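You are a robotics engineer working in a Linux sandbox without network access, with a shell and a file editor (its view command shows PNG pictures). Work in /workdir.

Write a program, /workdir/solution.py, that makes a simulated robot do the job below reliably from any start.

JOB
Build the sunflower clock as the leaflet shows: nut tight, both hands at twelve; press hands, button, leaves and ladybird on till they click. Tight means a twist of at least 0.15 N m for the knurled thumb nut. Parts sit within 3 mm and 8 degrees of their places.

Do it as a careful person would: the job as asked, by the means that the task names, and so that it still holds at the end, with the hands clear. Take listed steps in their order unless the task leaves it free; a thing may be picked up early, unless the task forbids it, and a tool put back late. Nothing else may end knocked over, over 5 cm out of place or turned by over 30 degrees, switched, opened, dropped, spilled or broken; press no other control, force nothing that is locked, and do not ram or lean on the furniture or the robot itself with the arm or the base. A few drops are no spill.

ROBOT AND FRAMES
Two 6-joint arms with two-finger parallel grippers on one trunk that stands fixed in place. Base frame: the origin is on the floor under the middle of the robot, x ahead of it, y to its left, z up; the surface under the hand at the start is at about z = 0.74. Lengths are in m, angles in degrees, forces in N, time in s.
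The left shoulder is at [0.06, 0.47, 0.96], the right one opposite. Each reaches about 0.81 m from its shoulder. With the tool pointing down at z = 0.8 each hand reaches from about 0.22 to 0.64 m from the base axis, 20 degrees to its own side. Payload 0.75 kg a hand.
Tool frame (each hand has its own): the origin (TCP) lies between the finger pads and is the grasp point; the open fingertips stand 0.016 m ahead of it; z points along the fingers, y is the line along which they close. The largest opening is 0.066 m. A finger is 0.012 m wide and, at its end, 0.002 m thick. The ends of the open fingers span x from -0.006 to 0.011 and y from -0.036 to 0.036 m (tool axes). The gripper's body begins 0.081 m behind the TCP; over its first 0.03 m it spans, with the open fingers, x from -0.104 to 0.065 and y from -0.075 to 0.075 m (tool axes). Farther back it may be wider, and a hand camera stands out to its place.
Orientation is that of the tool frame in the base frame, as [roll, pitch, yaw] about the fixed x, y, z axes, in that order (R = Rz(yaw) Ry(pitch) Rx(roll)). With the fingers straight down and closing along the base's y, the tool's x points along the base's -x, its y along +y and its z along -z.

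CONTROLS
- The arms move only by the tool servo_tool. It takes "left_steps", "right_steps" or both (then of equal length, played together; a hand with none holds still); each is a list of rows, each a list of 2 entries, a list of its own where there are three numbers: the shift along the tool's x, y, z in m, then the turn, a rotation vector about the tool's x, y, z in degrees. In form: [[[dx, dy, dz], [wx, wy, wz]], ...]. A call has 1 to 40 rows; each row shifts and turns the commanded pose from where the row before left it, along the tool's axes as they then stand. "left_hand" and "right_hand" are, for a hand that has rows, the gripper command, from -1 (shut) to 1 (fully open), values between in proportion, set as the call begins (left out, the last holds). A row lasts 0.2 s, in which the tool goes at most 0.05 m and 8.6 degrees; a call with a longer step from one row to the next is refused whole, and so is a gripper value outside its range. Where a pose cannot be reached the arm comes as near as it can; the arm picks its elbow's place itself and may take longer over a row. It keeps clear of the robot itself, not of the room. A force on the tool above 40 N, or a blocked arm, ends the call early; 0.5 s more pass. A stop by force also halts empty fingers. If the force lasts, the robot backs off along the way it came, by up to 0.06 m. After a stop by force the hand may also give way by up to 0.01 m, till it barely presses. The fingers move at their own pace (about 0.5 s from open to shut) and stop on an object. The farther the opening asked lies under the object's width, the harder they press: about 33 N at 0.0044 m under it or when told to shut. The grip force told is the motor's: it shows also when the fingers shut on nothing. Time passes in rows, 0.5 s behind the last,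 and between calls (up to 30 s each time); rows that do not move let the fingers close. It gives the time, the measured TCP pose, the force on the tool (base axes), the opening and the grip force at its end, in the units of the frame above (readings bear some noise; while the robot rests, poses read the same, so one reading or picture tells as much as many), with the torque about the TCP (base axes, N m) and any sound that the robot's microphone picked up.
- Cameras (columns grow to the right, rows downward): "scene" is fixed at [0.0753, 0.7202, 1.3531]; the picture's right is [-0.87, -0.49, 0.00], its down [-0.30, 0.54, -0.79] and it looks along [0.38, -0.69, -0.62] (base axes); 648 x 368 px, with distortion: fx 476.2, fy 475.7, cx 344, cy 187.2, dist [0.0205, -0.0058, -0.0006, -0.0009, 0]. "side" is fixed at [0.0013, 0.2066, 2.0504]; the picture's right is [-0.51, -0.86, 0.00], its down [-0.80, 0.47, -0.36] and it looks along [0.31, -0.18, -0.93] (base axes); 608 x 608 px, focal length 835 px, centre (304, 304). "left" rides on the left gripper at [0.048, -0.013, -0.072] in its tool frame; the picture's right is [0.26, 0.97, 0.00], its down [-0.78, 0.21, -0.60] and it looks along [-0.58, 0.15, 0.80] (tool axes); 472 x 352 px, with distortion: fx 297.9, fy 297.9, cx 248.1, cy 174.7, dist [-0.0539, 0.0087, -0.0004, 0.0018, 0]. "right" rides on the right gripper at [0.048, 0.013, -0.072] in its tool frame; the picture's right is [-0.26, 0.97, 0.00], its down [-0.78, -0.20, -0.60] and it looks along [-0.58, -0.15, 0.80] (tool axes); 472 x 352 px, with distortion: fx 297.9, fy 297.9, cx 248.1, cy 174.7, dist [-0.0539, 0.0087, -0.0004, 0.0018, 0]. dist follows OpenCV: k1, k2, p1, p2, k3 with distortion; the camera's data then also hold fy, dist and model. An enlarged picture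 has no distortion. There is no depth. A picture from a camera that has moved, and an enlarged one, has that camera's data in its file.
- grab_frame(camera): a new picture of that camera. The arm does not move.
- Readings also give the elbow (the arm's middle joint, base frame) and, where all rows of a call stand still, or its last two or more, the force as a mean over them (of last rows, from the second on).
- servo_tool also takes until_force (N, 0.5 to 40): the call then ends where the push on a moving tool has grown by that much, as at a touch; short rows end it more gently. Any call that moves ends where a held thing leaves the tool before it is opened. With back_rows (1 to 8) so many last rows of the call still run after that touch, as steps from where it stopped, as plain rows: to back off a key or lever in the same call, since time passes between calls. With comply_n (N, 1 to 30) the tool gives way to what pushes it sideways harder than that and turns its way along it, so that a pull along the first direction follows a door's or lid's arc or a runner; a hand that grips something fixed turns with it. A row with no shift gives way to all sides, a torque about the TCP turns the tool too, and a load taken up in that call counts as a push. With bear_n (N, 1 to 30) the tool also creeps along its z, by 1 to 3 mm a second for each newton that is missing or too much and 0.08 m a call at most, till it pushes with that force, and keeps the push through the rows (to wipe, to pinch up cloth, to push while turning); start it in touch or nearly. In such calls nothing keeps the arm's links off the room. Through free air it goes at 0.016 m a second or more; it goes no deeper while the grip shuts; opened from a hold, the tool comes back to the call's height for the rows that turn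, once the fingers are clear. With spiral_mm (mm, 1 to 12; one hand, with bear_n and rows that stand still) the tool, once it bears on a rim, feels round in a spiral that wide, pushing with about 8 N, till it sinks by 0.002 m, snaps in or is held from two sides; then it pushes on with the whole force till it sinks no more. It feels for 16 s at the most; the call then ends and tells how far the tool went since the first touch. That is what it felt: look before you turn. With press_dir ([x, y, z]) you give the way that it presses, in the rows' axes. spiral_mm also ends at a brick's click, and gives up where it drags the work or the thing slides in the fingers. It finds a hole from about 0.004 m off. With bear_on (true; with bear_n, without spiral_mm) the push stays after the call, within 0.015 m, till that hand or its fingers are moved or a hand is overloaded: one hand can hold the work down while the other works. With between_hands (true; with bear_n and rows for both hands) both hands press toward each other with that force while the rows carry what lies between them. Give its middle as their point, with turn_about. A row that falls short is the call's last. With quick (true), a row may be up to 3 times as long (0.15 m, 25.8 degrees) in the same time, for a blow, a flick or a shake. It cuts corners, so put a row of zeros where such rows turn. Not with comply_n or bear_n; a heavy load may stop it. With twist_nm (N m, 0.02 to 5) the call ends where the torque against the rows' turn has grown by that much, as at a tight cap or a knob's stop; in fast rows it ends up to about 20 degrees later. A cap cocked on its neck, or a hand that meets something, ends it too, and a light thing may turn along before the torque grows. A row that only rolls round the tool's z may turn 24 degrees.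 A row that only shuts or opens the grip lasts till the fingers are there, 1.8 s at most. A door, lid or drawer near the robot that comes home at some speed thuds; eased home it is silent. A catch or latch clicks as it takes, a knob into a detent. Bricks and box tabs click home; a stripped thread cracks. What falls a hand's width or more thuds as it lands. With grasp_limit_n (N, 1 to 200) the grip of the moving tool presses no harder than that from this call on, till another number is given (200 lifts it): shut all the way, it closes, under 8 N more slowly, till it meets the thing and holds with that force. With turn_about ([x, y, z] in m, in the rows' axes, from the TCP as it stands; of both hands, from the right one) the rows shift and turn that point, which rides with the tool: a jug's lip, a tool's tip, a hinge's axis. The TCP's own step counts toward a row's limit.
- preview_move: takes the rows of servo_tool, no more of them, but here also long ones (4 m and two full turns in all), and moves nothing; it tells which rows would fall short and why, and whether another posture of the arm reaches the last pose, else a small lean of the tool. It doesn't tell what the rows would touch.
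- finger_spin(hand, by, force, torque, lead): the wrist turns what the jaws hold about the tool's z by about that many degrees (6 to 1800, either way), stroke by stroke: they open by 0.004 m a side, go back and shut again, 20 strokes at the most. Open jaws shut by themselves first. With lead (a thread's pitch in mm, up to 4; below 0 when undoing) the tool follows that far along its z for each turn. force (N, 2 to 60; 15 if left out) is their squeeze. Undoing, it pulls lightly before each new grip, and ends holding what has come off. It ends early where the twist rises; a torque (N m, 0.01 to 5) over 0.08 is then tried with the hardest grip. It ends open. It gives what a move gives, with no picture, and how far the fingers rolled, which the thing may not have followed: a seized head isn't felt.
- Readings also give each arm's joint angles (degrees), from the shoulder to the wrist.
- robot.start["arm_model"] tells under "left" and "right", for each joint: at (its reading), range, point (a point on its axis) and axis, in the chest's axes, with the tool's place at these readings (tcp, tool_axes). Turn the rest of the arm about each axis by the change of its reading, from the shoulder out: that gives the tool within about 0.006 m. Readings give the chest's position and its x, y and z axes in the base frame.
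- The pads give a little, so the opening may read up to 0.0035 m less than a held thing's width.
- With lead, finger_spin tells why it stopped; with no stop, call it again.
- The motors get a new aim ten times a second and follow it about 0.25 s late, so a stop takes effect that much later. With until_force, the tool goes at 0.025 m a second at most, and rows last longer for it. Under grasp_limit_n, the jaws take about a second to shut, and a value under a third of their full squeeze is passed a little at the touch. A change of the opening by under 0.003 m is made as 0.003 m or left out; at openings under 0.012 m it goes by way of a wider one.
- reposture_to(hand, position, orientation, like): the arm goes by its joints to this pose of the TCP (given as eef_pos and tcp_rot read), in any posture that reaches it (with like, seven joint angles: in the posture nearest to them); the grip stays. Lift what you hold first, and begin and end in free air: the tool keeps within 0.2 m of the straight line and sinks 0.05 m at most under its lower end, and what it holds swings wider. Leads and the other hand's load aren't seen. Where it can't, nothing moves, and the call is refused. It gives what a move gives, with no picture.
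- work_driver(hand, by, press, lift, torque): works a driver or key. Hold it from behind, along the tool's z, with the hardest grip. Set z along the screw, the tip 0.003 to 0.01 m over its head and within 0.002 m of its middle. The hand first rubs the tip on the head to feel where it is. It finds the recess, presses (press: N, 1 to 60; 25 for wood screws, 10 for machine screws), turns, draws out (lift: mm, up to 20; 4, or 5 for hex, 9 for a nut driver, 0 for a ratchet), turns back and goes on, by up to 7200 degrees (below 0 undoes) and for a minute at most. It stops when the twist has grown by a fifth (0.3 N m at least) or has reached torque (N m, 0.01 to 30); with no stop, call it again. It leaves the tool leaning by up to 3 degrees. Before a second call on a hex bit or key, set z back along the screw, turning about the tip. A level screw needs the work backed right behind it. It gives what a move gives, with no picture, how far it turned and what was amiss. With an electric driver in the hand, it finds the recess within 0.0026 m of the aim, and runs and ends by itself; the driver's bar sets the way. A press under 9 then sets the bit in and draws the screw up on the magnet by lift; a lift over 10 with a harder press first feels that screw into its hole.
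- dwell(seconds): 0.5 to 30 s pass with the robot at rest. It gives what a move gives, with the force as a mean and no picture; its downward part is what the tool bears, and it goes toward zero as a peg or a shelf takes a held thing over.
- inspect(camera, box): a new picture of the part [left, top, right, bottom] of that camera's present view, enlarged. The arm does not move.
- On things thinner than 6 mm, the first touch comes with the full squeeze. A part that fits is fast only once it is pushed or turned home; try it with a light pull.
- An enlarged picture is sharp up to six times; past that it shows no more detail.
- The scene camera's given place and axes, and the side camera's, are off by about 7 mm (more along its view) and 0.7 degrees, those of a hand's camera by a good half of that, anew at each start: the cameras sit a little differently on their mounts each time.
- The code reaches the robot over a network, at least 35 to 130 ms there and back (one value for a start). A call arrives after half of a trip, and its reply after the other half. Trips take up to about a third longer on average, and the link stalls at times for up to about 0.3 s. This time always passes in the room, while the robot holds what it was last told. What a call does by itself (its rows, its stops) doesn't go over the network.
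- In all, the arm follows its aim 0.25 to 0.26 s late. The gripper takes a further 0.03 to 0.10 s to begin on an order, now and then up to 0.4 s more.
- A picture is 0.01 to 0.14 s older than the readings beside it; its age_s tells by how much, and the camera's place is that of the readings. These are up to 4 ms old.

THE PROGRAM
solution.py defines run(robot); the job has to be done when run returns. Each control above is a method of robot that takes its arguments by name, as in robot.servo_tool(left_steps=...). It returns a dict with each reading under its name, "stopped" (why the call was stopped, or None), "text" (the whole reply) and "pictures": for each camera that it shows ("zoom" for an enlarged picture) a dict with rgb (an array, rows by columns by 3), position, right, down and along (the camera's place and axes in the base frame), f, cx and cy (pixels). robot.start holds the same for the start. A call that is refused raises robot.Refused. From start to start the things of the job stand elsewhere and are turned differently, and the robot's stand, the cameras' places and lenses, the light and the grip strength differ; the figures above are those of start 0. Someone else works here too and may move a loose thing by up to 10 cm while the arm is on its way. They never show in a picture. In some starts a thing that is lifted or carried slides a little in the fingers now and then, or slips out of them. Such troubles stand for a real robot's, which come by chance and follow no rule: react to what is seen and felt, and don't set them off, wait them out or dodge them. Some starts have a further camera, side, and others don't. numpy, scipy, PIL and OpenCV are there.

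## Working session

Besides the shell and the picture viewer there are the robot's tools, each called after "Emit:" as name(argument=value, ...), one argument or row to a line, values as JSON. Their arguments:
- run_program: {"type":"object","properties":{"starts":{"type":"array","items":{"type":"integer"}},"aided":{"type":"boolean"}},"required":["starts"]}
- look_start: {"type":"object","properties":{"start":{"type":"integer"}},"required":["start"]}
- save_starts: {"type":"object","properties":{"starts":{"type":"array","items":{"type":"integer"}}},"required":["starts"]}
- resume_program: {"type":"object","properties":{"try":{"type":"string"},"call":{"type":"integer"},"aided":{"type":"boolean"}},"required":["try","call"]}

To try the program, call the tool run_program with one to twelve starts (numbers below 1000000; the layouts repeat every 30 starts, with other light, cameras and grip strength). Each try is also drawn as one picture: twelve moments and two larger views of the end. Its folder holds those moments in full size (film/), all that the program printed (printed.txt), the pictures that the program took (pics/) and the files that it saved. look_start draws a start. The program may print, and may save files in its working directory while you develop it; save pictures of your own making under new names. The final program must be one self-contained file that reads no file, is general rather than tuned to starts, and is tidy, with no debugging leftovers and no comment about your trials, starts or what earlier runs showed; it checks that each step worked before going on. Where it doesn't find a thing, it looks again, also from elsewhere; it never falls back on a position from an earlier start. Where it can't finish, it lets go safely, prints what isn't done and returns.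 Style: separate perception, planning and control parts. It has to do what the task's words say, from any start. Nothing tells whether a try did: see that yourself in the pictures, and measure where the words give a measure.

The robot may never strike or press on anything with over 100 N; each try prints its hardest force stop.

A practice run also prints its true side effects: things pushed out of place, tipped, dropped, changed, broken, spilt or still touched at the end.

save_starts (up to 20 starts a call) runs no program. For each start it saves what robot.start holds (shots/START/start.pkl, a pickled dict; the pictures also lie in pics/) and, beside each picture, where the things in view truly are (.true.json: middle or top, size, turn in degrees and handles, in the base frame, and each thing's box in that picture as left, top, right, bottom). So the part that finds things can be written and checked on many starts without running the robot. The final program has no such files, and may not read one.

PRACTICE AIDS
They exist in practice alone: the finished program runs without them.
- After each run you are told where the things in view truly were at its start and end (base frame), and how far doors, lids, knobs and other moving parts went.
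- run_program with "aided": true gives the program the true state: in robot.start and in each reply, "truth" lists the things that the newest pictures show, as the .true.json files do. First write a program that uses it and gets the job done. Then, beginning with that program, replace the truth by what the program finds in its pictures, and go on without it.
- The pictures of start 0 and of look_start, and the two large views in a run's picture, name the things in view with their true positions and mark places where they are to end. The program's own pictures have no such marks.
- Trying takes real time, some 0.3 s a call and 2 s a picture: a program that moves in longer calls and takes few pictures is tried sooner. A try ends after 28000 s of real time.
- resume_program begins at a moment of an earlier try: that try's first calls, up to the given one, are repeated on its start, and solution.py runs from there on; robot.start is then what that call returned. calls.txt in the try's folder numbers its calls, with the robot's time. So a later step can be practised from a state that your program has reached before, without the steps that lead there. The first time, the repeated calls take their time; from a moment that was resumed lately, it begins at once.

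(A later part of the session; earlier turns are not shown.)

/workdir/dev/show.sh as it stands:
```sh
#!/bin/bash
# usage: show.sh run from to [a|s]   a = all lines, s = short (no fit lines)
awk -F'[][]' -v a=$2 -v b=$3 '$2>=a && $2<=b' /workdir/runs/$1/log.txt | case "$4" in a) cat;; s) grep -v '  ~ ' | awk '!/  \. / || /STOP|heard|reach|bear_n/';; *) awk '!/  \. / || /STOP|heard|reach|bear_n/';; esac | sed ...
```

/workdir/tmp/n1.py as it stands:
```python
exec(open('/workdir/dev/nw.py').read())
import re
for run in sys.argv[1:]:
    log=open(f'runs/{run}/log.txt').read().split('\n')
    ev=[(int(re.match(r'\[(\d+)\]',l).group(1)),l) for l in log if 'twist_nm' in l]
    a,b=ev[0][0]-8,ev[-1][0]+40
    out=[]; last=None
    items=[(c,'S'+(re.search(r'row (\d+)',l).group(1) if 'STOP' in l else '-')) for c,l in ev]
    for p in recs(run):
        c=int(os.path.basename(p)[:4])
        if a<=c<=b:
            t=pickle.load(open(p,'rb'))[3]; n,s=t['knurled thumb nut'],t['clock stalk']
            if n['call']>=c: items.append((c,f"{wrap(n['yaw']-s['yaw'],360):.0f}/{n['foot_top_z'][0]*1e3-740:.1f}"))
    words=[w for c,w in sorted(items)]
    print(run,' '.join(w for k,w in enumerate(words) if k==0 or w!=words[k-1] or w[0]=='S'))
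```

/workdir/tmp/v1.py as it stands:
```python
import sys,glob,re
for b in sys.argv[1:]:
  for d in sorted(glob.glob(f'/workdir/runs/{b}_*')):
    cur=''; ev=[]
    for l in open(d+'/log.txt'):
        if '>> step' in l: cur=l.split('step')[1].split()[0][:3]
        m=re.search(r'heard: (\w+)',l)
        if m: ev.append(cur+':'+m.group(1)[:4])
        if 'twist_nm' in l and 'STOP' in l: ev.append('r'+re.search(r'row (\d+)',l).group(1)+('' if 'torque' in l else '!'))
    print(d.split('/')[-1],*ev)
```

Emit:
run_program(
  starts=[65,61,85,94,95,96,97,98,99,100,101,102],
  aided=true,
)

```text
start 65: the program ran to its end; ended at 1439 s after 1165 calls; force stops 0; side effects: none; picture: runs/040_start65/film.png
truly, at the start (base frame, m): clock stalk middle [0.349, 0.015, 0.787], turned -89.0 degrees; large petal ring middle [0.476, 0.231, 0.745], turned -103.0 degrees; numbered petal ring middle [0.511, -0.22, 0.745], turned 65.0 degrees; seed disc middle [0.518, -0.037, 0.746], turned -109.0 degrees; knurled thumb nut middle [0.251, -0.077, 0.745], turned 17.0 degrees; short hour hand middle [0.273, -0.151, 0.745], turned -28.0 degrees; long minute hand middle [0.334, -0.251, 0.745], turned -166.0 degrees; centre button middle [0.341, -0.107, 0.747], turned 56.0 degrees; leaf pair middle [0.278, 0.272, 0.746], turned 56.0 degrees; foam ladybird middle [0.325, 0.128, 0.749], turned 11.0 degrees; spire middle [0.282, 0.385, 0.758], turned -90.0 degrees
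truly, at the end (base frame, m): clock stalk middle [0.308, 0.051, 0.787], turned -169.0 degrees; large petal ring middle [0.319, -0.005, 0.767], turned -170.0 degrees; numbered petal ring middle [0.319, -0.004, 0.778], turned -169.0 degrees; seed disc middle [0.319, -0.004, 0.79], turned -35.0 degrees; knurled thumb nut middle [0.319, -0.005, 0.801], turned 180.0 degrees; short hour hand middle [0.322, -0.021, 0.814], turned -169.0 degrees; long minute hand middle [0.324, -0.032, 0.824], turned -169.0 degrees; centre button middle [0.319, -0.005, 0.836], turned 128.0 degrees; leaf pair middle [0.298, 0.105, 0.768], turned -170.0 degrees; foam ladybird middle [0.292, 0.137, 0.771], turned -22.0 degrees; onion dome middle [0.332, 0.455, 0.77], turned -90.0 degrees; spire middle [0.282, 0.385, 0.758], turned -90.0 degrees; lotus petal middle [0.458, -0.649, 0.788], turned -90.0 degrees; pavilion roof middle [0.482, 0.445, 0.763], turned -86.0 degrees; pavilion floor middle [0.427, 0.67, 0.754], turned -90.0 degrees; lotus petal middle [0.458, -0.725, 0.788], turned -90.0 degrees
The clock is built.
calls 1165 real 2448 cpu 238

start 61: the program ran to its end; ended at 1600 s after 1178 calls; force stops 0; side effects: none; picture: runs/040_start61/film.png
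truly, at the start (base frame, m): clock stalk middle [0.364, 0.036, 0.787], turned -89.0 degrees; large petal ring middle [0.531, 0.193, 0.745], turned 11.0 degrees; numbered petal ring middle [0.523, -0.136, 0.745], turned -86.0 degrees; seed disc middle [0.317, 0.285, 0.746], turned 89.0 degrees; knurled thumb nut middle [0.305, -0.044, 0.745], turned -68.0 degrees; short hour hand middle [0.413, -0.206, 0.745], turned -12.0 degrees; long minute hand middle [0.264, -0.144, 0.745], turned 138.0 degrees; centre button middle [0.246, 0.167, 0.747], turned 95.0 degrees; leaf pair middle [0.339, 0.171, 0.746], turned -87.0 degrees; foam ladybird middle [0.468, 0.317, 0.749], turned -104.0 degrees
truly, at the end (base frame, m): clock stalk middle [0.303, 0.064, 0.787], turned -167.0 degrees; large petal ring middle [0.316, 0.008, 0.767], turned -167.0 degrees; numbered petal ring middle [0.316, 0.008, 0.778], turned -167.0 degrees; seed disc middle [0.316, 0.008, 0.79], turned -122.0 degrees; knurled thumb nut middle [0.316, 0.008, 0.801], turned -10.0 degrees; short hour hand middle [0.319, -0.008, 0.814], turned -168.0 degrees; long minute hand middle [0.322, -0.019, 0.824], turned -167.0 degrees; centre button middle [0.316, 0.008, 0.836], turned 105.0 degrees; leaf pair middle [0.291, 0.117, 0.768], turned 13.0 degrees; foam ladybird middle [0.284, 0.148, 0.771], turned 21.0 degrees; flower urn middle [0.287, 0.585, 0.776], turned -90.0 degrees; onion dome middle [0.332, 0.505, 0.77], turned -90.0 degrees; spire middle [0.282, 0.435, 0.758], turned -90.0 degrees; lotus petal middle [0.458, -0.599, 0.788], turned -90.0 degrees; lotus petal middle [0.458, -0.675, 0.788], turned -90.0 degrees; pavilion roof middle [0.482, 0.495, 0.763], turned -86.0 degrees
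The clock is built.
calls 1178 real 2567 cpu 279

start 85: the program ran to its end; ended at 1576 s after 1289 calls; force stops 0; side effects: none; picture: runs/040_start85/film.png
truly, at the start (base frame, m): clock stalk middle [0.407, -0.027, 0.787], turned -92.0 degrees; large petal ring middle [0.5, 0.204, 0.745], turned -99.0 degrees; numbered petal ring middle [0.5, -0.237, 0.745], turned -96.0 degrees; seed disc middle [0.645, -0.049, 0.746], turned -100.0 degrees; knurled thumb nut middle [0.352, -0.115, 0.745], turned 31.0 degrees; short hour hand middle [0.322, -0.231, 0.745], turned -18.0 degrees; long minute hand middle [0.359, -0.321, 0.745], turned -26.0 degrees; centre button middle [0.561, -0.119, 0.747], turned 13.0 degrees; leaf pair middle [0.346, 0.139, 0.746], turned -91.0 degrees; foam ladybird middle [0.505, 0.075, 0.749], turned -33.0 degrees; spire middle [0.332, 0.335, 0.758], turned -90.0 degrees; onion dome middle [0.382, 0.405, 0.77], turned -90.0 degrees; pavilion roof middle [0.532, 0.395, 0.763], turned -86.0 degrees; lotus petal middle [0.508, -0.699, 0.788], turned -90.0 degrees
truly, at the end (base frame, m): clock stalk middle [0.322, 0.035, 0.787], turned -173.0 degrees; large petal ring middle [0.328, -0.022, 0.767], turned -172.0 degrees; numbered petal ring middle [0.328, -0.023, 0.778], turned -174.0 degrees; seed disc middle [0.328, -0.022, 0.79], turned -40.0 degrees; knurled thumb nut middle [0.329, -0.022, 0.801], turned -41.0 degrees; short hour hand middle [0.33, -0.038, 0.814], turned -174.0 degrees; long minute hand middle [0.332, -0.05, 0.824], turned -174.0 degrees; centre button middle [0.329, -0.022, 0.836], turned 152.0 degrees; leaf pair middle [0.316, 0.089, 0.768], turned -177.0 degrees; foam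 ladybird middle [0.312, 0.121, 0.771], turned 3.0 degrees; flower urn middle [0.337, 0.485, 0.776], turned -90.0 degrees; onion dome middle [0.382, 0.405, 0.77], turned -90.0 degrees; spire middle [0.332, 0.335, 0.758], turned -90.0 degrees; pavilion floor middle [0.477, 0.62, 0.754], turned -90.0 degrees; lotus petal middle [0.508, -0.699, 0.788], turned -90.0 degrees; pavilion roof middle [0.532, 0.395, 0.763], turned -86.0 degrees
The clock is built.
calls 1289 real 2502 cpu 244

start 94: the program ran to its end; ended at 1469 s after 1082 calls; force stops 0; side effects: none; picture: runs/040_start94/film.png
truly, at the start (base frame, m): clock stalk middle [0.476, -0.086, 0.787], turned -115.0 degrees; large petal ring middle [0.524, 0.114, 0.745], turned 83.0 degrees; numbered petal ring middle [0.524, -0.319, 0.745], turned -108.0 degrees; seed disc middle [0.291, -0.005, 0.746], turned -40.0 degrees; knurled thumb nut middle [0.266, -0.188, 0.745], turned -170.0 degrees; short hour hand middle [0.341, -0.23, 0.745], turned 46.0 degrees; long minute hand middle [0.34, -0.326, 0.745], turned -93.0 degrees; centre button middle [0.256, 0.089, 0.747], turned 25.0 degrees; leaf pair middle [0.262, 0.241, 0.746], turned -81.0 degrees; foam ladybird middle [0.389, 0.192, 0.749], turned -133.0 degrees; spire middle [0.282, 0.335, 0.758], turned -90.0 degrees; leaflet middle [0.738, -0.078, 0.873], turned -91.0 degrees; onion dome middle [0.332, 0.405, 0.77], turned -90.0 degrees; lotus petal middle [0.578, -0.733, 0.788], turned -90.0 degrees
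truly, at the end (base frame, m): clock stalk middle [0.29, 0.046, 0.787], turned -172.0 degrees; large petal ring middle [0.299, -0.011, 0.767], turned -171.0 degrees; numbered petal ring middle [0.299, -0.011, 0.778], turned -171.0 degrees; seed disc middle [0.299, -0.011, 0.79], turned -24.0 degrees; knurled thumb nut middle [0.299, -0.011, 0.801], turned -141.0 degrees; short hour hand middle [0.301, -0.027, 0.814], turned -171.0 degrees; long minute hand middle [0.303, -0.038, 0.824], turned -172.0 degrees; centre button middle [0.299, -0.011, 0.836], turned 166.0 degrees; leaf pair middle [0.282, 0.1, 0.768], turned 7.0 degrees; foam ladybird middle [0.278, 0.131, 0.771], turned -34.0 degrees; flower urn middle [0.287, 0.485, 0.776], turned -90.0 degrees; onion dome middle [0.332, 0.405, 0.77], turned -90.0 degrees; spire middle [0.282, 0.335, 0.758], turned -90.0 degrees; pavilion floor middle [0.427, 0.62, 0.754], turned -90.0 degrees; lotus petal middle [0.458, -0.699, 0.788], turned -90.0 degrees; pavilion roof middle [0.482, 0.395, 0.763], turned -86.0 degrees
The clock is built.
calls 1082 real 2421 cpu 232

start 95: the program ran to its end; ended at 1449 s after 1142 calls; force stops 0; side effects: none; picture: runs/040_start95/film.png
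truly, at the start (base frame, m): clock stalk middle [0.349, 0.015, 0.787], turned -89.0 degrees; large petal ring middle [0.476, 0.231, 0.745], turned -103.0 degrees; numbered petal ring middle [0.511, -0.22, 0.745], turned 65.0 degrees; seed disc middle [0.518, -0.037, 0.746], turned -109.0 degrees; knurled thumb nut middle [0.251, -0.077, 0.745], turned 17.0 degrees; short hour hand middle [0.273, -0.151, 0.745], turned -28.0 degrees; long minute hand middle [0.334, -0.251, 0.745], turned -166.0 degrees; centre button middle [0.341, -0.107, 0.747], turned 56.0 degrees; leaf pair middle [0.278, 0.272, 0.746], turned 56.0 degrees; foam ladybird middle [0.325, 0.128, 0.749], turned 11.0 degrees; spire middle [0.282, 0.385, 0.758], turned -90.0 degrees
truly, at the end (base frame, m): clock stalk middle [0.31, 0.052, 0.787], turned -170.0 degrees; large petal ring middle [0.319, -0.004, 0.767], turned -169.0 degrees; numbered petal ring middle [0.319, -0.004, 0.778], turned -169.0 degrees; seed disc middle [0.32, -0.004, 0.79], turned -57.0 degrees; knurled thumb nut middle [0.32, -0.004, 0.801], turned 152.0 degrees; short hour hand middle [0.323, -0.02, 0.814], turned -170.0 degrees; long minute hand middle [0.324, -0.031, 0.824], turned -171.0 degrees; centre button middle [0.32, -0.004, 0.836], turned -68.0 degrees; leaf pair middle [0.3, 0.106, 0.768], turned 10.0 degrees; foam ladybird middle [0.294, 0.138, 0.771], turned -9.0 degrees; flower urn middle [0.287, 0.535, 0.776], turned -90.0 degrees; onion dome middle [0.332, 0.455, 0.77], turned -90.0 degrees; spire middle [0.282, 0.385, 0.758], turned -90.0 degrees; lotus petal middle [0.458, -0.649, 0.788], turned -90.0 degrees; pavilion roof middle [0.482, 0.445, 0.763], turned -86.0 degrees; pavilion floor middle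 [0.427, 0.67, 0.754], turned -90.0 degrees
The clock is built.
calls 1142 real 2344 cpu 198

start 96: the program ran to its end; ended at 1580 s after 1377 calls; force stops 0; side effects: none; picture: runs/040_start96/film.png
truly, at the start (base frame, m): clock stalk middle [0.453, -0.003, 0.787], turned -92.0 degrees; large petal ring middle [0.566, 0.187, 0.745], turned -105.0 degrees; numbered petal ring middle [0.598, -0.228, 0.745], turned -21.0 degrees; seed disc middle [0.361, 0.128, 0.746], turned -91.0 degrees; knurled thumb nut middle [0.515, -0.085, 0.745], turned 20.0 degrees; short hour hand middle [0.332, -0.127, 0.745], turned -151.0 degrees; long minute hand middle [0.342, -0.286, 0.745], turned -66.0 degrees; centre button middle [0.605, -0.101, 0.747], turned -120.0 degrees; leaf pair middle [0.368, 0.281, 0.746], turned -138.0 degrees; foam ladybird middle [0.287, 0.022, 0.749], turned 53.0 degrees; spire middle [0.332, 0.385, 0.758], turned -90.0 degrees
truly, at the end (base frame, m): clock stalk middle [0.332, 0.05, 0.787], turned -171.0 degrees; large petal ring middle [0.341, -0.006, 0.767], turned -171.0 degrees; numbered petal ring middle [0.342, -0.007, 0.778], turned -171.0 degrees; seed disc middle [0.342, -0.006, 0.79], turned -75.0 degrees; knurled thumb nut middle [0.342, -0.006, 0.801], turned -92.0 degrees; short hour hand middle [0.344, -0.022, 0.814], turned -170.0 degrees; long minute hand middle [0.346, -0.033, 0.824], turned -171.0 degrees; centre button middle [0.342, -0.006, 0.836], turned -21.0 degrees; leaf pair middle [0.323, 0.104, 0.768], turned -171.0 degrees; foam ladybird middle [0.318, 0.136, 0.771], turned 171.0 degrees; flower urn middle [0.337, 0.535, 0.776], turned -90.0 degrees; onion dome middle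 [0.382, 0.455, 0.77], turned -90.0 degrees; spire middle [0.332, 0.385, 0.758], turned -90.0 degrees; lotus petal middle [0.508, -0.649, 0.788], turned -90.0 degrees; pavilion roof middle [0.532, 0.445, 0.763], turned -86.0 degrees; pavilion floor middle [0.477, 0.67, 0.754], turned -90.0 degrees
Setback: the seed disc is not where it was.
The clock is built.
calls 1377 real 2293 cpu 176

start 97: the program ran to its end; ended at 1482 s after 1112 calls; force stops 0; side effects: none; picture: runs/040_start97/film.png
truly, at the start (base frame, m): clock stalk middle [0.348, 0.106, 0.787], turned -170.0 degrees; large petal ring middle [0.561, 0.266, 0.745], turned -20.0 degrees; numbered petal ring middle [0.602, -0.113, 0.745], turned -90.0 degrees; seed disc middle [0.618, 0.087, 0.746], turned -34.0 degrees; knurled thumb nut middle [0.477, -0.05, 0.745], turned -68.0 degrees; short hour hand middle [0.344, -0.04, 0.745], turned -55.0 degrees; long minute hand middle [0.458, -0.204, 0.745], turned 39.0 degrees; centre button middle [0.405, -0.108, 0.747], turned -128.0 degrees; leaf pair middle [0.348, 0.343, 0.746], turned -4.0 degrees; foam ladybird middle [0.464, 0.059, 0.749], turned -110.0 degrees; spire middle [0.332, 0.435, 0.758], turned -90.0 degrees
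truly, at the end (base frame, m): clock stalk middle [0.334, 0.058, 0.787], turned -171.0 degrees; large petal ring middle [0.343, 0.001, 0.767], turned -171.0 degrees; numbered petal ring middle [0.343, 0.002, 0.778], turned -171.0 degrees; seed disc middle [0.343, 0.002, 0.79], turned -120.0 degrees; knurled thumb nut middle [0.342, 0.001, 0.801], turned -114.0 degrees; short hour hand middle [0.345, -0.015, 0.814], turned -170.0 degrees; long minute hand middle [0.347, -0.026, 0.824], turned -170.0 degrees; centre button middle [0.342, 0.001, 0.836], turned 168.0 degrees; leaf pair middle [0.325, 0.112, 0.768], turned 8.0 degrees; foam ladybird middle [0.321, 0.144, 0.771], turned 113.0 degrees; flower urn middle [0.337, 0.585, 0.776], turned -90.0 degrees; onion dome middle [0.382, 0.505, 0.77], turned -90.0 degrees; spire middle [0.332, 0.435, 0.758], turned -90.0 degrees; lotus petal middle [0.508, -0.599, 0.788], turned -90.0 degrees; lotus petal middle [0.508, -0.675, 0.788], turned -90.0 degrees; pavilion roof middle [0.532, 0.495, 0.763], turned -86.0 degrees
The clock is built.
calls 1112 real 2341 cpu 197

start 98: the program ran to its end; ended at 1702 s after 1408 calls; force stops 0; side effects: none; picture: runs/040_start98/film.png
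truly, at the start (base frame, m): clock stalk middle [0.333, 0.072, 0.787], turned 96.0 degrees; large petal ring middle [0.53, 0.242, 0.745], turned -72.0 degrees; numbered petal ring middle [0.531, -0.153, 0.745], turned -174.0 degrees; seed disc middle [0.517, 0.086, 0.746], turned 32.0 degrees; knurled thumb nut middle [0.303, -0.045, 0.745], turned 1.0 degrees; short hour hand middle [0.352, -0.06, 0.745], turned -163.0 degrees; long minute hand middle [0.373, -0.17, 0.745], turned 132.0 degrees; centre button middle [0.614, 0.006, 0.747], turned 47.0 degrees; leaf pair middle [0.298, 0.291, 0.746], turned -29.0 degrees; foam ladybird middle [0.509, -0.027, 0.749], turned -62.0 degrees; spire middle [0.282, 0.435, 0.758], turned -90.0 degrees; onion dome middle [0.332, 0.505, 0.77], turned -90.0 degrees
truly, at the end (base frame, m): clock stalk middle [0.298, 0.057, 0.787], turned -172.0 degrees; large petal ring middle [0.306, 0.001, 0.767], turned -172.0 degrees; numbered petal ring middle [0.306, 0.0, 0.778], turned -173.0 degrees; seed disc middle [0.306, -0.001, 0.79], turned 126.0 degrees; knurled thumb nut middle [0.306, 0.0, 0.801], turned 124.0 degrees; short hour hand middle [0.308, -0.016, 0.814], turned -173.0 degrees; long minute hand middle [0.31, -0.027, 0.824], turned -172.0 degrees; centre button middle [0.306, 0.0, 0.836], turned 46.0 degrees; leaf pair middle [0.291, 0.111, 0.768], turned 7.0 degrees; foam ladybird middle [0.286, 0.143, 0.771], turned -41.0 degrees; onion dome middle [0.332, 0.505, 0.77], turned -90.0 degrees; spire middle [0.282, 0.435, 0.758], turned -90.0 degrees; lotus petal middle [0.458, -0.599, 0.788], turned -90.0 degrees; lotus petal middle [0.458, -0.675, 0.788], turned -90.0 degrees; pavilion roof middle [0.482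, 0.495, 0.763], turned -86.0 degrees; lotus petal middle [0.458, -0.751, 0.788], turned -90.0 degrees
Setback: the thumb nut is lost from sight.
The clock is built.
calls 1408 real 2660 cpu 240

start 99: the program ran to its end; ended at 1546 s after 1210 calls; force stops 0; side effects: none; picture: runs/040_start99/film.png
truly, at the start (base frame, m): clock stalk middle [0.359, 0.074, 0.787], turned -101.0 degrees; large petal ring middle [0.457, 0.265, 0.745], turned 57.0 degrees; numbered petal ring middle [0.409, -0.279, 0.745], turned -165.0 degrees; seed disc middle [0.436, -0.122, 0.746], turned -81.0 degrees; knurled thumb nut middle [0.427, -0.055, 0.745], turned -77.0 degrees; short hour hand middle [0.257, -0.043, 0.745], turned 167.0 degrees; long minute hand middle [0.254, -0.148, 0.745], turned -171.0 degrees; centre button middle [0.313, -0.042, 0.747], turned -95.0 degrees; leaf pair middle [0.262, 0.272, 0.746], turned 88.0 degrees; foam ladybird middle [0.527, 0.02, 0.749], turned -23.0 degrees; spire middle [0.282, 0.435, 0.758], turned -90.0 degrees
truly, at the end (base frame, m): clock stalk middle [0.298, 0.057, 0.787], turned -167.0 degrees; large petal ring middle [0.311, 0.001, 0.767], turned -167.0 degrees; numbered petal ring middle [0.311, 0.002, 0.778], turned -167.0 degrees; seed disc middle [0.311, 0.002, 0.79], turned -156.0 degrees; knurled thumb nut middle [0.311, 0.002, 0.801], turned -31.0 degrees; short hour hand middle [0.315, -0.014, 0.814], turned -167.0 degrees; long minute hand middle [0.317, -0.025, 0.824], turned -167.0 degrees; centre button middle [0.311, 0.002, 0.836], turned 3.0 degrees; leaf pair middle [0.285, 0.111, 0.768], turned 13.0 degrees; foam ladybird middle [0.278, 0.142, 0.771], turned -85.0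 degrees; flower urn middle [0.287, 0.585, 0.776], turned -90.0 degrees; onion dome middle [0.332, 0.505, 0.77], turned -90.0 degrees; spire middle [0.282, 0.435, 0.758], turned -90.0 degrees; lotus petal middle [0.458, -0.599, 0.788], turned -90.0 degrees; lotus petal middle [0.458, -0.675, 0.788], turned -90.0 degrees; pavilion roof middle [0.482, 0.495, 0.763], turned -86.0 degrees
The clock is built.
calls 1210 real 2312 cpu 198

start 100: the program ran to its end; ended at 1727 s after 1444 calls; force stops 0; side effects: none; picture: runs/040_start100/film.png
truly, at the start (base frame, m): clock stalk middle [0.439, 0.056, 0.787], turned -88.0 degrees; large petal ring middle [0.472, 0.261, 0.745], turned -175.0 degrees; numbered petal ring middle [0.53, -0.223, 0.745], turned 172.0 degrees; seed disc middle [0.264, 0.075, 0.746], turned 39.0 degrees; knurled thumb nut middle [0.449, -0.063, 0.745], turned -90.0 degrees; short hour hand middle [0.237, -0.109, 0.745], turned 114.0 degrees; long minute hand middle [0.39, -0.124, 0.745], turned 6.0 degrees; centre button middle [0.341, -0.07, 0.747], turned 38.0 degrees; leaf pair middle [0.309, 0.241, 0.746], turned 112.0 degrees; foam ladybird middle [0.58, 0.124, 0.749], turned 144.0 degrees; leaflet middle [0.742, -0.04, 0.873], turned -89.0 degrees
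truly, at the end (base frame, m): clock stalk middle [0.313, 0.039, 0.787], turned -166.0 degrees; large petal ring middle [0.326, -0.017, 0.767], turned -167.0 degrees; numbered petal ring middle [0.327, -0.017, 0.778], turned -166.0 degrees; seed disc middle [0.327, -0.017, 0.79], turned 160.0 degrees; knurled thumb nut middle [0.326, -0.017, 0.801], turned -35.0 degrees; short hour hand middle [0.33, -0.032, 0.814], turned -167.0 degrees; long minute hand middle [0.333, -0.043, 0.824], turned -166.0 degrees; centre button middle [0.326, -0.017, 0.836], turned 97.0 degrees; leaf pair middle [0.3, 0.092, 0.768], turned 13.0 degrees; foam ladybird middle [0.292, 0.123, 0.771], turned 50.0 degrees; lotus petal middle [0.458, -0.599, 0.788], turned -90.0 degrees; lotus petal middle [0.458, -0.675, 0.788], turned -90.0 degrees; pavilion roof middle [0.482, 0.495, 0.763], turned -86.0 degrees; lotus petal middle [0.458, -0.751, 0.788], turned -90.0 degrees; lotus petal middle [0.578, -0.633, 0.788], turned -90.0 degrees; petal rack middle [0.497, -0.675, 0.753], turned -90.0 degrees
Setback: the button is lost from sight.
The clock is built.
calls 1444 real 2718 cpu 264

start 101: the program ran to its end; ended at 1721 s after 1506 calls; force stops 0; side effects: none; picture: runs/040_start101/film.png
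truly, at the start (base frame, m): clock stalk middle [0.355, 0.05, 0.787], turned -90.0 degrees; large petal ring middle [0.525, 0.277, 0.745], turned -53.0 degrees; numbered petal ring middle [0.539, -0.103, 0.745], turned 74.0 degrees; seed disc middle [0.27, 0.334, 0.746], turned -100.0 degrees; knurled thumb nut middle [0.412, -0.061, 0.745], turned -111.0 degrees; short hour hand middle [0.392, -0.181, 0.745], turned 170.0 degrees; long minute hand middle [0.267, -0.178, 0.745], turned 47.0 degrees; centre button middle [0.32, -0.069, 0.747], turned -176.0 degrees; leaf pair middle [0.323, 0.197, 0.746], turned 13.0 degrees; foam ladybird middle [0.258, 0.123, 0.749], turned -85.0 degrees; spire middle [0.282, 0.435, 0.758], turned -90.0 degrees
truly, at the end (base frame, m): clock stalk middle [0.284, 0.044, 0.787], turned -173.0 degrees; large petal ring middle [0.292, -0.013, 0.767], turned -173.0 degrees; numbered petal ring middle [0.291, -0.013, 0.778], turned -174.0 degrees; seed disc middle [0.291, -0.013, 0.79], turned -70.0 degrees; knurled thumb nut middle [0.291, -0.013, 0.801], turned 119.0 degrees; short hour hand middle [0.293, -0.029, 0.814], turned -173.0 degrees; long minute hand middle [0.294, -0.04, 0.824], turned -174.0 degrees; centre button middle [0.291, -0.013, 0.836], turned -128.0 degrees; leaf pair middle [0.278, 0.098, 0.768], turned -173.0 degrees; foam ladybird middle [0.274, 0.13, 0.771], turned 43.0 degrees; onion dome middle [0.332, 0.505, 0.77], turned -90.0 degrees; spire middle [0.282, 0.435, 0.758], turned -90.0 degrees; lotus petal middle [0.458, -0.599, 0.788], turned -90.0 degrees; lotus petal middle [0.458, -0.675, 0.788], turned -90.0 degrees; pavilion roof middle [0.482, 0.495, 0.763], turned -86.0 degrees; lotus petal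 middle [0.458, -0.751, 0.788], turned -90.0 degrees
Setback: a move has ended early.
The clock is built.
calls 1506 real 2500 cpu 197

start 102: the program ran to its end; ended at 1682 s after 1271 calls; force stops 0; side effects: none; picture: runs/040_start102/film.png
truly, at the start (base frame, m): clock stalk middle [0.379, 0.221, 0.787], turned -72.0 degrees; large petal ring middle [0.544, 0.407, 0.745], turned 80.0 degrees; numbered petal ring middle [0.529, 0.025, 0.745], turned -149.0 degrees; seed disc middle [0.547, 0.22, 0.746], turned 180.0 degrees; knurled thumb nut middle [0.297, 0.038, 0.745], turned -46.0 degrees; short hour hand middle [0.311, -0.101, 0.745], turned -61.0 degrees; long minute hand middle [0.252, -0.105, 0.745], turned 179.0 degrees; centre button middle [0.231, 0.179, 0.747], turned -17.0 degrees; leaf pair middle [0.265, 0.39, 0.746], turned -112.0 degrees; foam ladybird middle [0.357, 0.395, 0.749], turned 53.0 degrees; spire middle [0.282, 0.535, 0.758], turned -90.0 degrees; onion dome middle [0.332, 0.605, 0.77], turned -90.0 degrees; pavilion roof middle [0.482, 0.595, 0.763], turned -86.0 degrees; flower urn middle [0.287, 0.685, 0.776], turned -90.0 degrees
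truly, at the end (base frame, m): clock stalk middle [0.298, 0.076, 0.787], turned -162.0 degrees; large petal ring middle [0.316, 0.022, 0.767], turned -159.0 degrees; numbered petal ring middle [0.316, 0.022, 0.778], turned -161.0 degrees; seed disc middle [0.316, 0.021, 0.79], turned -101.0 degrees; knurled thumb nut middle [0.316, 0.022, 0.8], turned -10.0 degrees; short hour hand middle [0.321, 0.006, 0.814], turned -162.0 degrees; long minute hand middle [0.324, -0.005, 0.824], turned -163.0 degrees; centre button middle [0.316, 0.022, 0.836], turned -143.0 degrees; leaf pair middle [0.281, 0.128, 0.768], turned -164.0 degrees; foam ladybird middle [0.271, 0.158, 0.771], turned 133.0 degrees; lotus petal middle [0.458, -0.499, 0.788], turned -90.0 degrees; spire middle [0.282, 0.535, 0.758], turned -90.0 degrees; lotus petal middle [0.458, -0.575, 0.788], turned -90.0 degrees; onion dome middle [0.332, 0.605, 0.77], turned -90.0 degrees; flower urn middle [0.287, 0.685, 0.776], turned -90.0 degrees; lotus petal middle [0.458, -0.651, 0.788], turned -90.0 degrees
The clock is built.
calls 1271 real 2865 cpu 293
```

```bash
cd /workdir; python3 tmp/v1.py 040; for s in 96 98 100 101; do echo == $s; grep -E '!!|Traceback' runs/040_start$s/log.txt; done
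```

```text
040_start100 r14 r3 hou:snap min:snap but:snap lea:snap lad:snap
040_start101 r18 r4 hou:snap min:snap but:snap lea:snap lad:snap
040_start102 r19 r23! r5 hou:snap min:snap but:snap lea:snap lea:pop lea:snap lea:pop lea:snap lea:pop lea:snap lad:snap
040_start61 r15 r3 hou:snap min:snap but:snap lea:snap lad:snap
040_start65 r14 r3 hou:snap min:snap but:snap lea:snap lad:snap
040_start85 r19 r4 hou:snap min:snap but:snap lea:snap lea:pop lea:snap lea:pop lea:snap lea:pop lea:snap lad:snap
040_start94 r13 r5 hou:snap min:snap but:snap lea:snap lad:snap
040_start95 r18 r3 hou:snap min:snap but:snap lea:snap lad:snap
040_start96 r14 r3 hou:snap min:snap but:snap lea:snap lad:snap
040_start97 r11 r5 hou:snap min:snap but:snap lea:snap lad:snap
040_start98 r18 r3 hou:snap min:snap but:snap lea:snap lad:snap lad:pop lad:snap lad:pop lad:snap
040_start99 r19 r3 hou:snap min:snap but:snap lea:snap lad:snap
== 96
[445] !! setback take the seed disc is not where it was
== 98
[215] !! setback take the thumb nut is lost from sight
== 100
[244] !! setback take the button is lost from sight
== 101
[414] !! setback step a move has ended early
```

```bash
cd /workdir; for s in 85 102; do echo == $s; n=$(grep -n "step leaf" runs/040_start$s/log.txt | head -1 | cut -d: -f1); tail -n +$n runs/040_start$s/log.txt | grep -E "heard|>>|on post|bear_n| at \[" | sed 's/  */ /g' | sed -E "s/'position.*like': \[[^]]*\]//; s/'press_dir[^]]*\]//" | cut -c1-200 | awk '/step lady/{exit} {print}' | tail -32; done; echo; dev/show.sh 040_start101 400 416 a | cut -c1-250
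```

```text
== 85
[1061] >> place_stalk leaf pair
[1061] >> take leaf pair left tilt 0 cost 1.5
[1087] >> post_lookout right leaf pair 
[1096] at [-2.2 1.4 28.2 -0.2 -0.1 -0.5] h 50.2 corr [-0. -0.1 -0.4 -0.4 -0.2 0.1] [-0.2 -0.9 -0.3 0.1 -0.2 -0.1]
[1096] >> aim 
[1102] at [ 1.2 -2.2 15.1 0.2 0. 0.3] h 37.1 corr [-0.3 0.2 -0.3 -0.4 -0.2 0.2] [-0.2 -0.7 -0.3 0. -0.2 -0.1]
[1107] at [-0.2 0.4 1.5 1.2 0.4 0.1] h 23.5 corr [-0.6 0.6 -0.2 -0.2 -0.1 0.2] [-0.9 -0.7 0.1 0.1 -0.1 -0. ]
[1107] >> lower
[1108] . servo_ l 15 {'bear_n': 20, } t 1308.30 F [-4.0, 6.0, 21.0] [-3.22, 4.86, 18.3] M [0.14, 0.04, 0.07] gap 19.50 heard: snap
[1109] . repost l 0 {'hand': 'left', } t 1309.10 F [2.1, -1.6, 1.5] M [-0.13, -0.09, 0.06] gap 19.50 heard: pop
[1113] at [-0.3 -0.1 -0.2 1. 0.2 -0.4] h 21.8 corr [ 0.3 1.9 -0.4 -0.3 0.1 -0. ] [ 0.3 -1.8 -0.5 -0. 0. -0.2]
[1114] . servo_ l 15 {'bear_n': 26, } t 1325.20 F [-4.5, 7.2, 26.7] [-4.33, 6.99, 22.98] M [0.35, 0.16, 0.06] gap 19.30 heard: snap
[1115] . repost l 0 {'hand': 'left', } t 1326.00 F [2.4, -2.9, 1.3] M [-0.13, -0.12, 0.03] gap 19.30 heard: pop
[1119] at [ 0.1 -0.2 1.1 1.2 -0.1 -1.3] h 23.1 corr [ 0.6 1.4 -0.2 -0.2 -0. 0. ] [-0. -2.2 -0.5 0.1 -0. -0.2]
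[1120] . servo_ l 15 {'bear_n': 30, } t 1342.70 F [-6.2, 9.5, 33.0] [-4.97, 7.76, 26.14] M [0.6, 0.22, 0.07] gap 19.10 heard: snap
[1121] . repost l 0 {'hand': 'left', } t 1343.50 F [1.6, -3.0, 1.4] M [-0.29, -0.08, 0.0] gap 19.10 heard: pop
[1125] at [-0.1 0.6 1.4 1.4 -0. -2.5] h 23.4 corr [ 0.8 0.5 -0.1 -0.1 -0. -0.1] [-1. -2.6 0.2 0.2 -0.1 -0.2]
[1125] >> release
[1131] on post [ 0.1 -112.4 23.1] yaw 176.8 tilt 0.7
[1131] >> inspect_seat leaf pair
[1131] >> post_lookout left leaf pair 
[1136] >> post_lookout right leaf pair 
[1145] on post [ 0.1 -112.2 23.2] yaw 176.9 tilt 0.0
[1145] >> push_from_above
[1154] on post [ -0.1 -112.3 23.6] yaw 176.8 tilt 0.5
[1159] on post [ 0. -112.3 23. ] yaw 176.8 tilt 0.3
[1165] on post [ 0.1 -112.3 23.1] yaw 176.8 tilt 0.5
[1168] . servo_ l 15 {'bear_n': 20, } t 1431.00 F [-4.6, 6.5, 20.0] [-4.61, 7.09, 19.37] M [0.11, 0.07, 0.01] gap 7.10 heard: snap
[1170] >> inspect_seat leaf pair
[1170] >> post_lookout left leaf pair 
[1175] >> post_lookout right leaf pair 
[1184] on post [ -0. -111.9 22.1] yaw 177.0 tilt 0.6
== 102
[1099] at [ 0.1 0.6 2. 1.5 0. -0. ] h 24.0 corr [-0.6 -1.2 0.5 -0. -0.2 -0.3] [ 0.1 0.9 -0.3 0.3 0.1 0. ]
[1099] >> lower
[1100] . servo_ l 15 {'bear_n': 20, } t 1406.40 F [-3.9, 6.0, 21.4] [-3.14, 5.3, 19.42] M [0.13, 0.16, -0.01] gap 19.60 heard: snap
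[1101] . repost l 0 {'hand': 'left', } t 1407.20 F [1.1, -1.7, 2.6] M [-0.14, -0.15, 0.04] gap 19.60 heard: pop
[1105] at [ 0.3 0.3 0.2 1.3 -0.1 -0.7] h 22.2 corr [-0.9 -1.3 -0.1 0.2 -0.1 -0.2] [-0.1 -0.1 0.3 0.2 -0. -0.2]
[1106] . servo_ l 15 {'bear_n': 26, } t 1419.80 F [-3.4, 5.4, 27.2] [-3.77, 6.08, 24.79] M [0.49, 0.35, -0.05] gap 19.40 heard: snap
[1107] . repost l 0 {'hand': 'left', } t 1420.70 F [1.3, -1.6, 1.4] M [-0.25, -0.13, 0.04] gap 19.40 heard: pop
[1111] at [ 0.2 0.7 1.3 1.2 -0. -1.7] h 23.3 corr [-1.3 -0.6 -0.2 0.1 -0.1 -0.3] [-0.6 -0.1 -0.1 0.2 -0. -0.2]
[1112] . servo_ l 15 {'bear_n': 30, } t 1427.10 F [-3.9, 6.8, 30.3] [-4.14, 6.62, 27.75] M [0.46, 0.41, -0.02] gap 19.40 heard: snap
[1113] . repost l 0 {'hand': 'left', } t 1427.90 F [1.6, -2.6, 2.2] M [-0.25, -0.13, 0.04] gap 19.20 heard: pop
[1117] at [ 0.1 0.6 1.3 1. -0. -2.3] h 23.3 corr [-1.7 -0.5 -0.2 -0. -0.1 -0.5] [-1.2 -0.7 -0.1 0.3 0. -0.1]
[1117] >> release
[1123] on post [ 0.2 -112.2 23.2] yaw 170.7 tilt 0.6
[1123] >> inspect_seat leaf pair
[1123] >> post_lookout left leaf pair 
[1128] >> post_lookout right leaf pair 
[1137] on post [ 0.2 -112.1 23.2] yaw 170.9 tilt 0.2
[1137] >> take leaf pair left tilt 0 cost 2.6
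[1146] on post [ 0. -112. 23.8] yaw 170.7 tilt 0.4
[1151] on post [ 0.2 -112.1 23.3] yaw 170.7 tilt 0.4
[1156] on post [ 0.2 -112. 23.3] yaw 170.7 tilt 0.4
[1161] on post [ 0. -111.6 23.3] yaw 170.2 tilt 0.4
[1161] >> post_lookout right leaf pair 
[1170] at [-0.1 -0.6 1.1 0.5 0.3 -9.9] h 23.1 corr [ 0.1 0.5 0.5 0.3 -0.1 -0.1] [-2.4 0.9 1.5 -0.1 0.1 -0. ]
[1170] >> lower
[1175] at [-0.2 -0.7 0.9 0.8 0.2 -9.4] h 22.9 corr [ 0.1 -1. 0.2 0.2 0.1 0.1] [-0. 1. -0.9 -0.2 -0. -0.1]
[1180] at [ 0.2 -0.9 0.9 0.4 0.2 -4.3] h 22.9 corr [-0.8 -1.4 -0.1 0.1 -0.1 0.5] [-1. 1.5 0.2 -0.5 -0.2 -0.1]
[1182] . dwell ['heard: snap']
[1191] at [ 0.1 0. 0.1 -0.4 -0.4 -2.4] h 22.1 corr [-1.5 -1. 0.5 0.3 -0.1 -0.1] [-1.3 3.5 0.1 -0. 0. 0.1]
[1196] at [ 0.3 -0.1 0.4 0.4 0. -1.8] h 22.4 corr [-2. -1.6 0.1 -0. -0.2 0.2] [-0.7 3.8 0.4 -0.5 -0.2 0.3]
[1196] >> release
[1202] on post [ 0. -112. 21.8] yaw 177.9 tilt 0.9

[400] . servo_ r 6 t 396.80 F [0.9, 0.5, 1.9] M [-0.08, 0.13, -0.02] gap 61.10 
[400] settled [-0.4 -1.6 -2.3] 0.5
[402] ~ sight_numbered 0.93 tries 1
[403] . servo_ r 3 t 399.10 F [-1.2, -0.6, 3.6] M [-0.1, 0.06, -0.06] gap 60.70 
[404] . servo_ r 7 t 401.20 F [3.9, 2.9, -1.8] M [-0.1, 0.03, 0.0] gap 61.10 
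[404] settled [0.5 -0.7 -0.6] 0.2
[406] ~ sight_numbered 0.94 tries 1
[407] . servo_ r 2 {'right_hand': -1.0, 'grasp_limit_n': 14} t 404.00 F [2.0, 3.0, 0.0] [3.47, 2.98, -0.51] M [0.08, -0.1, 0.02] gap 48.50 
[409] ~ sight_numbered 0.74 tries 1
[410] . servo_ r 2 t 406.10 F [0.1, 0.9, -2.9] M [0.09, -0.07, 0.03] gap 48.50 
[412] ~ sight_held_numbered 0.82 tries 1
[412] hold [-0.5 0.7 1. -0.4 -0.5 -0.1] gap 48.5
[413] . repost r 0 {'hand': 'right', 'position': [0.4975383815463975, -0.1249661784601504, 0.7973365311962637], 'orientation': [-174.26124553225932, 0.6237157381581373, -
[414] . servo_ r 21 t 410.50 F [-4.6, -4.1, -0.6] M [0.03, -0.03, 0.0] gap 29.60 STOP stopped in row 6 (right hand): the held thing left the tool; the commanded pose is n
[414] !! setback step a move has ended early
[415] truth stalk [293.97 -8.74 740.] -172.00 tilt 0 mine [296.6 -4.95 740.] -172.27
[415] truth numbered petal ring [-180.41 110.44 -1.] -149.0 tilt 4 age 0 mine [-55.94 0.19 16.48] 35.2 179.3
[415] >> let_go left
[416] . servo_ l 2 {'left_hand': 1.0} t 411.80 F [-0.8, 0.1, 0.0] [-0.28, -0.01, -0.16] M [0.0, -0.07, 0.0] gap 65.50 
```

```bash
cd /workdir; python3 tmp/n1.py 040_start102; cat tmp/v1.py
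```

```text
040_start102 -16/61.0 S- 80/60.0 S- 173/60.0 S- -97/59.0 S- -7/58.0 S- 84/58.0 S- 174/57.0 S- -96/56.0 S- -5/56.0 S19 -120/56.0 S23 152/56.0 151/56.0 S5 151/55.0
import sys,glob,re
for b in sys.argv[1:]:
  for d in sorted(glob.glob(f'/workdir/runs/{b}_*')):
    cur=''; ev=[]
    for l in open(d+'/log.txt'):
        if '>> step' in l: cur=l.split('step')[1].split()[0][:3]
        m=re.search(r'heard: (\w+)',l)
        if m: ev.append(cur+':'+m.group(1)[:4])
        if 'twist_nm' in l and 'STOP' in l: ev.append('r'+re.search(r'row (\d+)',l).group(1)+('' if 'torque' in l else '!'))
    print(d.split('/')[-1],*ev)
```

```bash
cd /workdir; grep -E "twist_nm" runs/040_start102/log.txt | sed 's/  */ /g' | cut -c1-330 | tail -5; echo; grep -E "twist_nm" runs/040_start101/log.txt | sed 's/  */ /g' | cut -c1-330 | tail -3; grep -h "twist_nm" runs/03[6-8]_*/log.txt runs/040*/log.txt | grep STOP | grep -v torque | sed 's/  */ /g' | cut -c1-300
```

```text
[676] . servo_ r 38 {'twist_nm': 0.25} t 838.20 F [-1.0, -2.2, 0.0] M [-0.06, -0.08, 0.04] gap 25.30 
[687] . servo_ r 38 {'twist_nm': 0.25} t 863.70 F [-2.2, -4.8, 0.4] M [0.08, -0.18, 0.06] gap 25.30 
[698] . servo_ r 39 {'twist_nm': 0.25} t 888.80 F [-0.4, 0.0, 0.1] M [0.01, 0.02, -0.08] gap 25.30 STOP stopped in row 19 (right hand): the torque grew by the amount asked; the commanded pose is now the measured one stopped in row 19 (right hand): the torque grew by the amount asked; the commanded pose is now the measured one
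[718] . servo_ r 39 {'twist_nm': 0.25} t 919.00 F [-0.4, -1.7, -0.3] M [-0.01, -0.05, -0.02] gap 0.00 STOP stopped in row 23 (right hand): the held thing left the tool; the commanded pose is now the measured one stopped in row 23 (right hand): the held thing left the tool; the commanded pose is now the measured one
[752] . servo_ r 37 {'twist_nm': 0.25} t 957.20 F [0.0, -0.4, 0.4] M [0.0, -0.05, -0.01] gap 25.50 STOP stopped in row 5 (right hand): the torque grew by the amount asked; the commanded pose is now the measured one stopped in row 5 (right hand): the torque grew by the amount asked; the commanded pose is now the measured one

[1057] . servo_ r 39 {'twist_nm': 0.25} t 1169.40 F [0.4, -1.5, -2.2] M [-0.04, -0.11, 0.12] gap 25.20 
[1066] . servo_ r 39 {'twist_nm': 0.25} t 1190.90 F [-0.2, -0.7, 1.4] M [-0.01, 0.0, -0.16] gap 25.20 STOP stopped in row 18 (right hand): the torque grew by the amount asked; the commanded pose is now the measured one stopped in row 18 (right hand): the torque grew by the amount asked; the commanded pose is now the measured one
[1086] . servo_ r 39 {'twist_nm': 0.25} t 1212.90 F [0.1, -2.4, -2.3] M [-0.05, -0.02, -0.17] gap 25.90 STOP stopped in row 4 (right hand): the torque grew by the amount asked; the commanded pose is now the measured one stopped in row 4 (right hand): the torque grew by the amount asked; the commanded pose is now the measured one
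[718] . servo_ r 39 {'twist_nm': 0.25} t 919.00 F [-0.4, -1.7, -0.3] M [-0.01, -0.05, -0.02] gap 0.00 STOP stopped in row 23 (right hand): the held thing left the tool; the commanded pose is now the measured one stopped in row 23 (right hand): the held thing left the tool; the commanded pose is now 
```

```bash
cd /workdir; cat tmp/n1.py; python3 tmp/n1.py $(cd runs; ls -d 040* 038*) | sed -E 's/^([^ ]*).* ([^ ]+ S- [^ ]+ S[0-9]+.*)$/\1 \2/' | cut -c1-150
```

```text
exec(open('/workdir/dev/nw.py').read())
import re
for run in sys.argv[1:]:
    log=open(f'runs/{run}/log.txt').read().split('\n')
    ev=[(int(re.match(r'\[(\d+)\]',l).group(1)),l) for l in log if 'twist_nm' in l]
    a,b=ev[0][0]-8,ev[-1][0]+40
    out=[]; last=None
    items=[(c,'S'+(re.search(r'row (\d+)',l).group(1) if 'STOP' in l else '-')) for c,l in ev]
    for p in recs(run):
        c=int(os.path.basename(p)[:4])
        if a<=c<=b:
            t=pickle.load(open(p,'rb'))[3]; n,s=t['knurled thumb nut'],t['clock stalk']
            if n['call']>=c: items.append((c,f"{wrap(n['yaw']-s['yaw'],360):.0f}/{n['foot_top_z'][0]*1e3-740:.1f}"))
    words=[w for c,w in sorted(items)]
    print(run,' '.join(w for k,w in enumerate(words) if k==0 or w!=words[k-1] or w[0]=='S'))
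038_start74 32/57.0 S- 123/56.0 S14 61/56.0 S5 58/56.0
038_start83 -162/57.0 S- -69/56.0 S15 -167/56.0 S4 -178/56.0
038_start84 93/57.0 S- -173/56.0 S14 104/56.0 S3 101/56.0
038_start85 139/56.0 S- -131/56.0 S22 91/56.0 S5 89/56.0
038_start86 94/57.0 S- -174/56.0 S16 104/56.0 S3 97/56.0
038_start87 138/56.0 S- -132/56.0 S18 113/56.0 S3 106/56.0
038_start88 -72/57.0 S- 19/57.0 S11 -41/57.0 S4 -64/56.0
038_start89 -14/56.0 S- 78/56.0 S12 4/56.0 S4 3/56.0
038_start90 -74/56.0 S- 17/56.0 S17 -92/56.0 S3 -90/56.0
038_start91 -43/57.0 S- 49/56.0 S14 -42/56.0 S3 -48/56.0
038_start92 108/56.0 S- -161/56.0 S18 77/56.0 S3 73/56.0
038_start93 -7/56.0 S- 83/56.0 S22 -58/56.0 S3 -68/56.0
040_start100 138/57.0 S- -131/56.0 S14 144/56.0 S3 131/56.0
040_start101 -34/56.0 S- 58/56.0 S18 -54/56.0 S4 -69/56.0
040_start102 -96/56.0 S- -5/56.0 S19 -120/56.0 S23 152/56.0 151/56.0 S5 151/55.0
040_start61 167/57.0 S- -101/56.0 S15 161/56.0 S3 157/56.0
040_start65 -5/57.0 S- 86/56.0 S14 -1/56.0 S3 -12/56.0
040_start85 168/56.0 S- -101/56.0 S19 133/56.0 S4 132/56.0
040_start94 21/57.0 S- 112/56.0 S13 33/56.0 S5 31/56.0
040_start95 -6/56.0 S- 84/56.0 S18 -34/56.0 S3 -38/56.0
040_start96 78/57.0 S- 170/57.0 S14 79/56.0 S3 78/56.0
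040_start97 51/57.0 S- 142/56.0 S11 72/56.0 S5 57/56.0
040_start98 -34/56.0 S- 55/56.0 S18 -65/56.0 S3 -64/56.0
040_start99 162/56.0 S- -105/56.0 S19 139/56.0 S3 136/56.0
```

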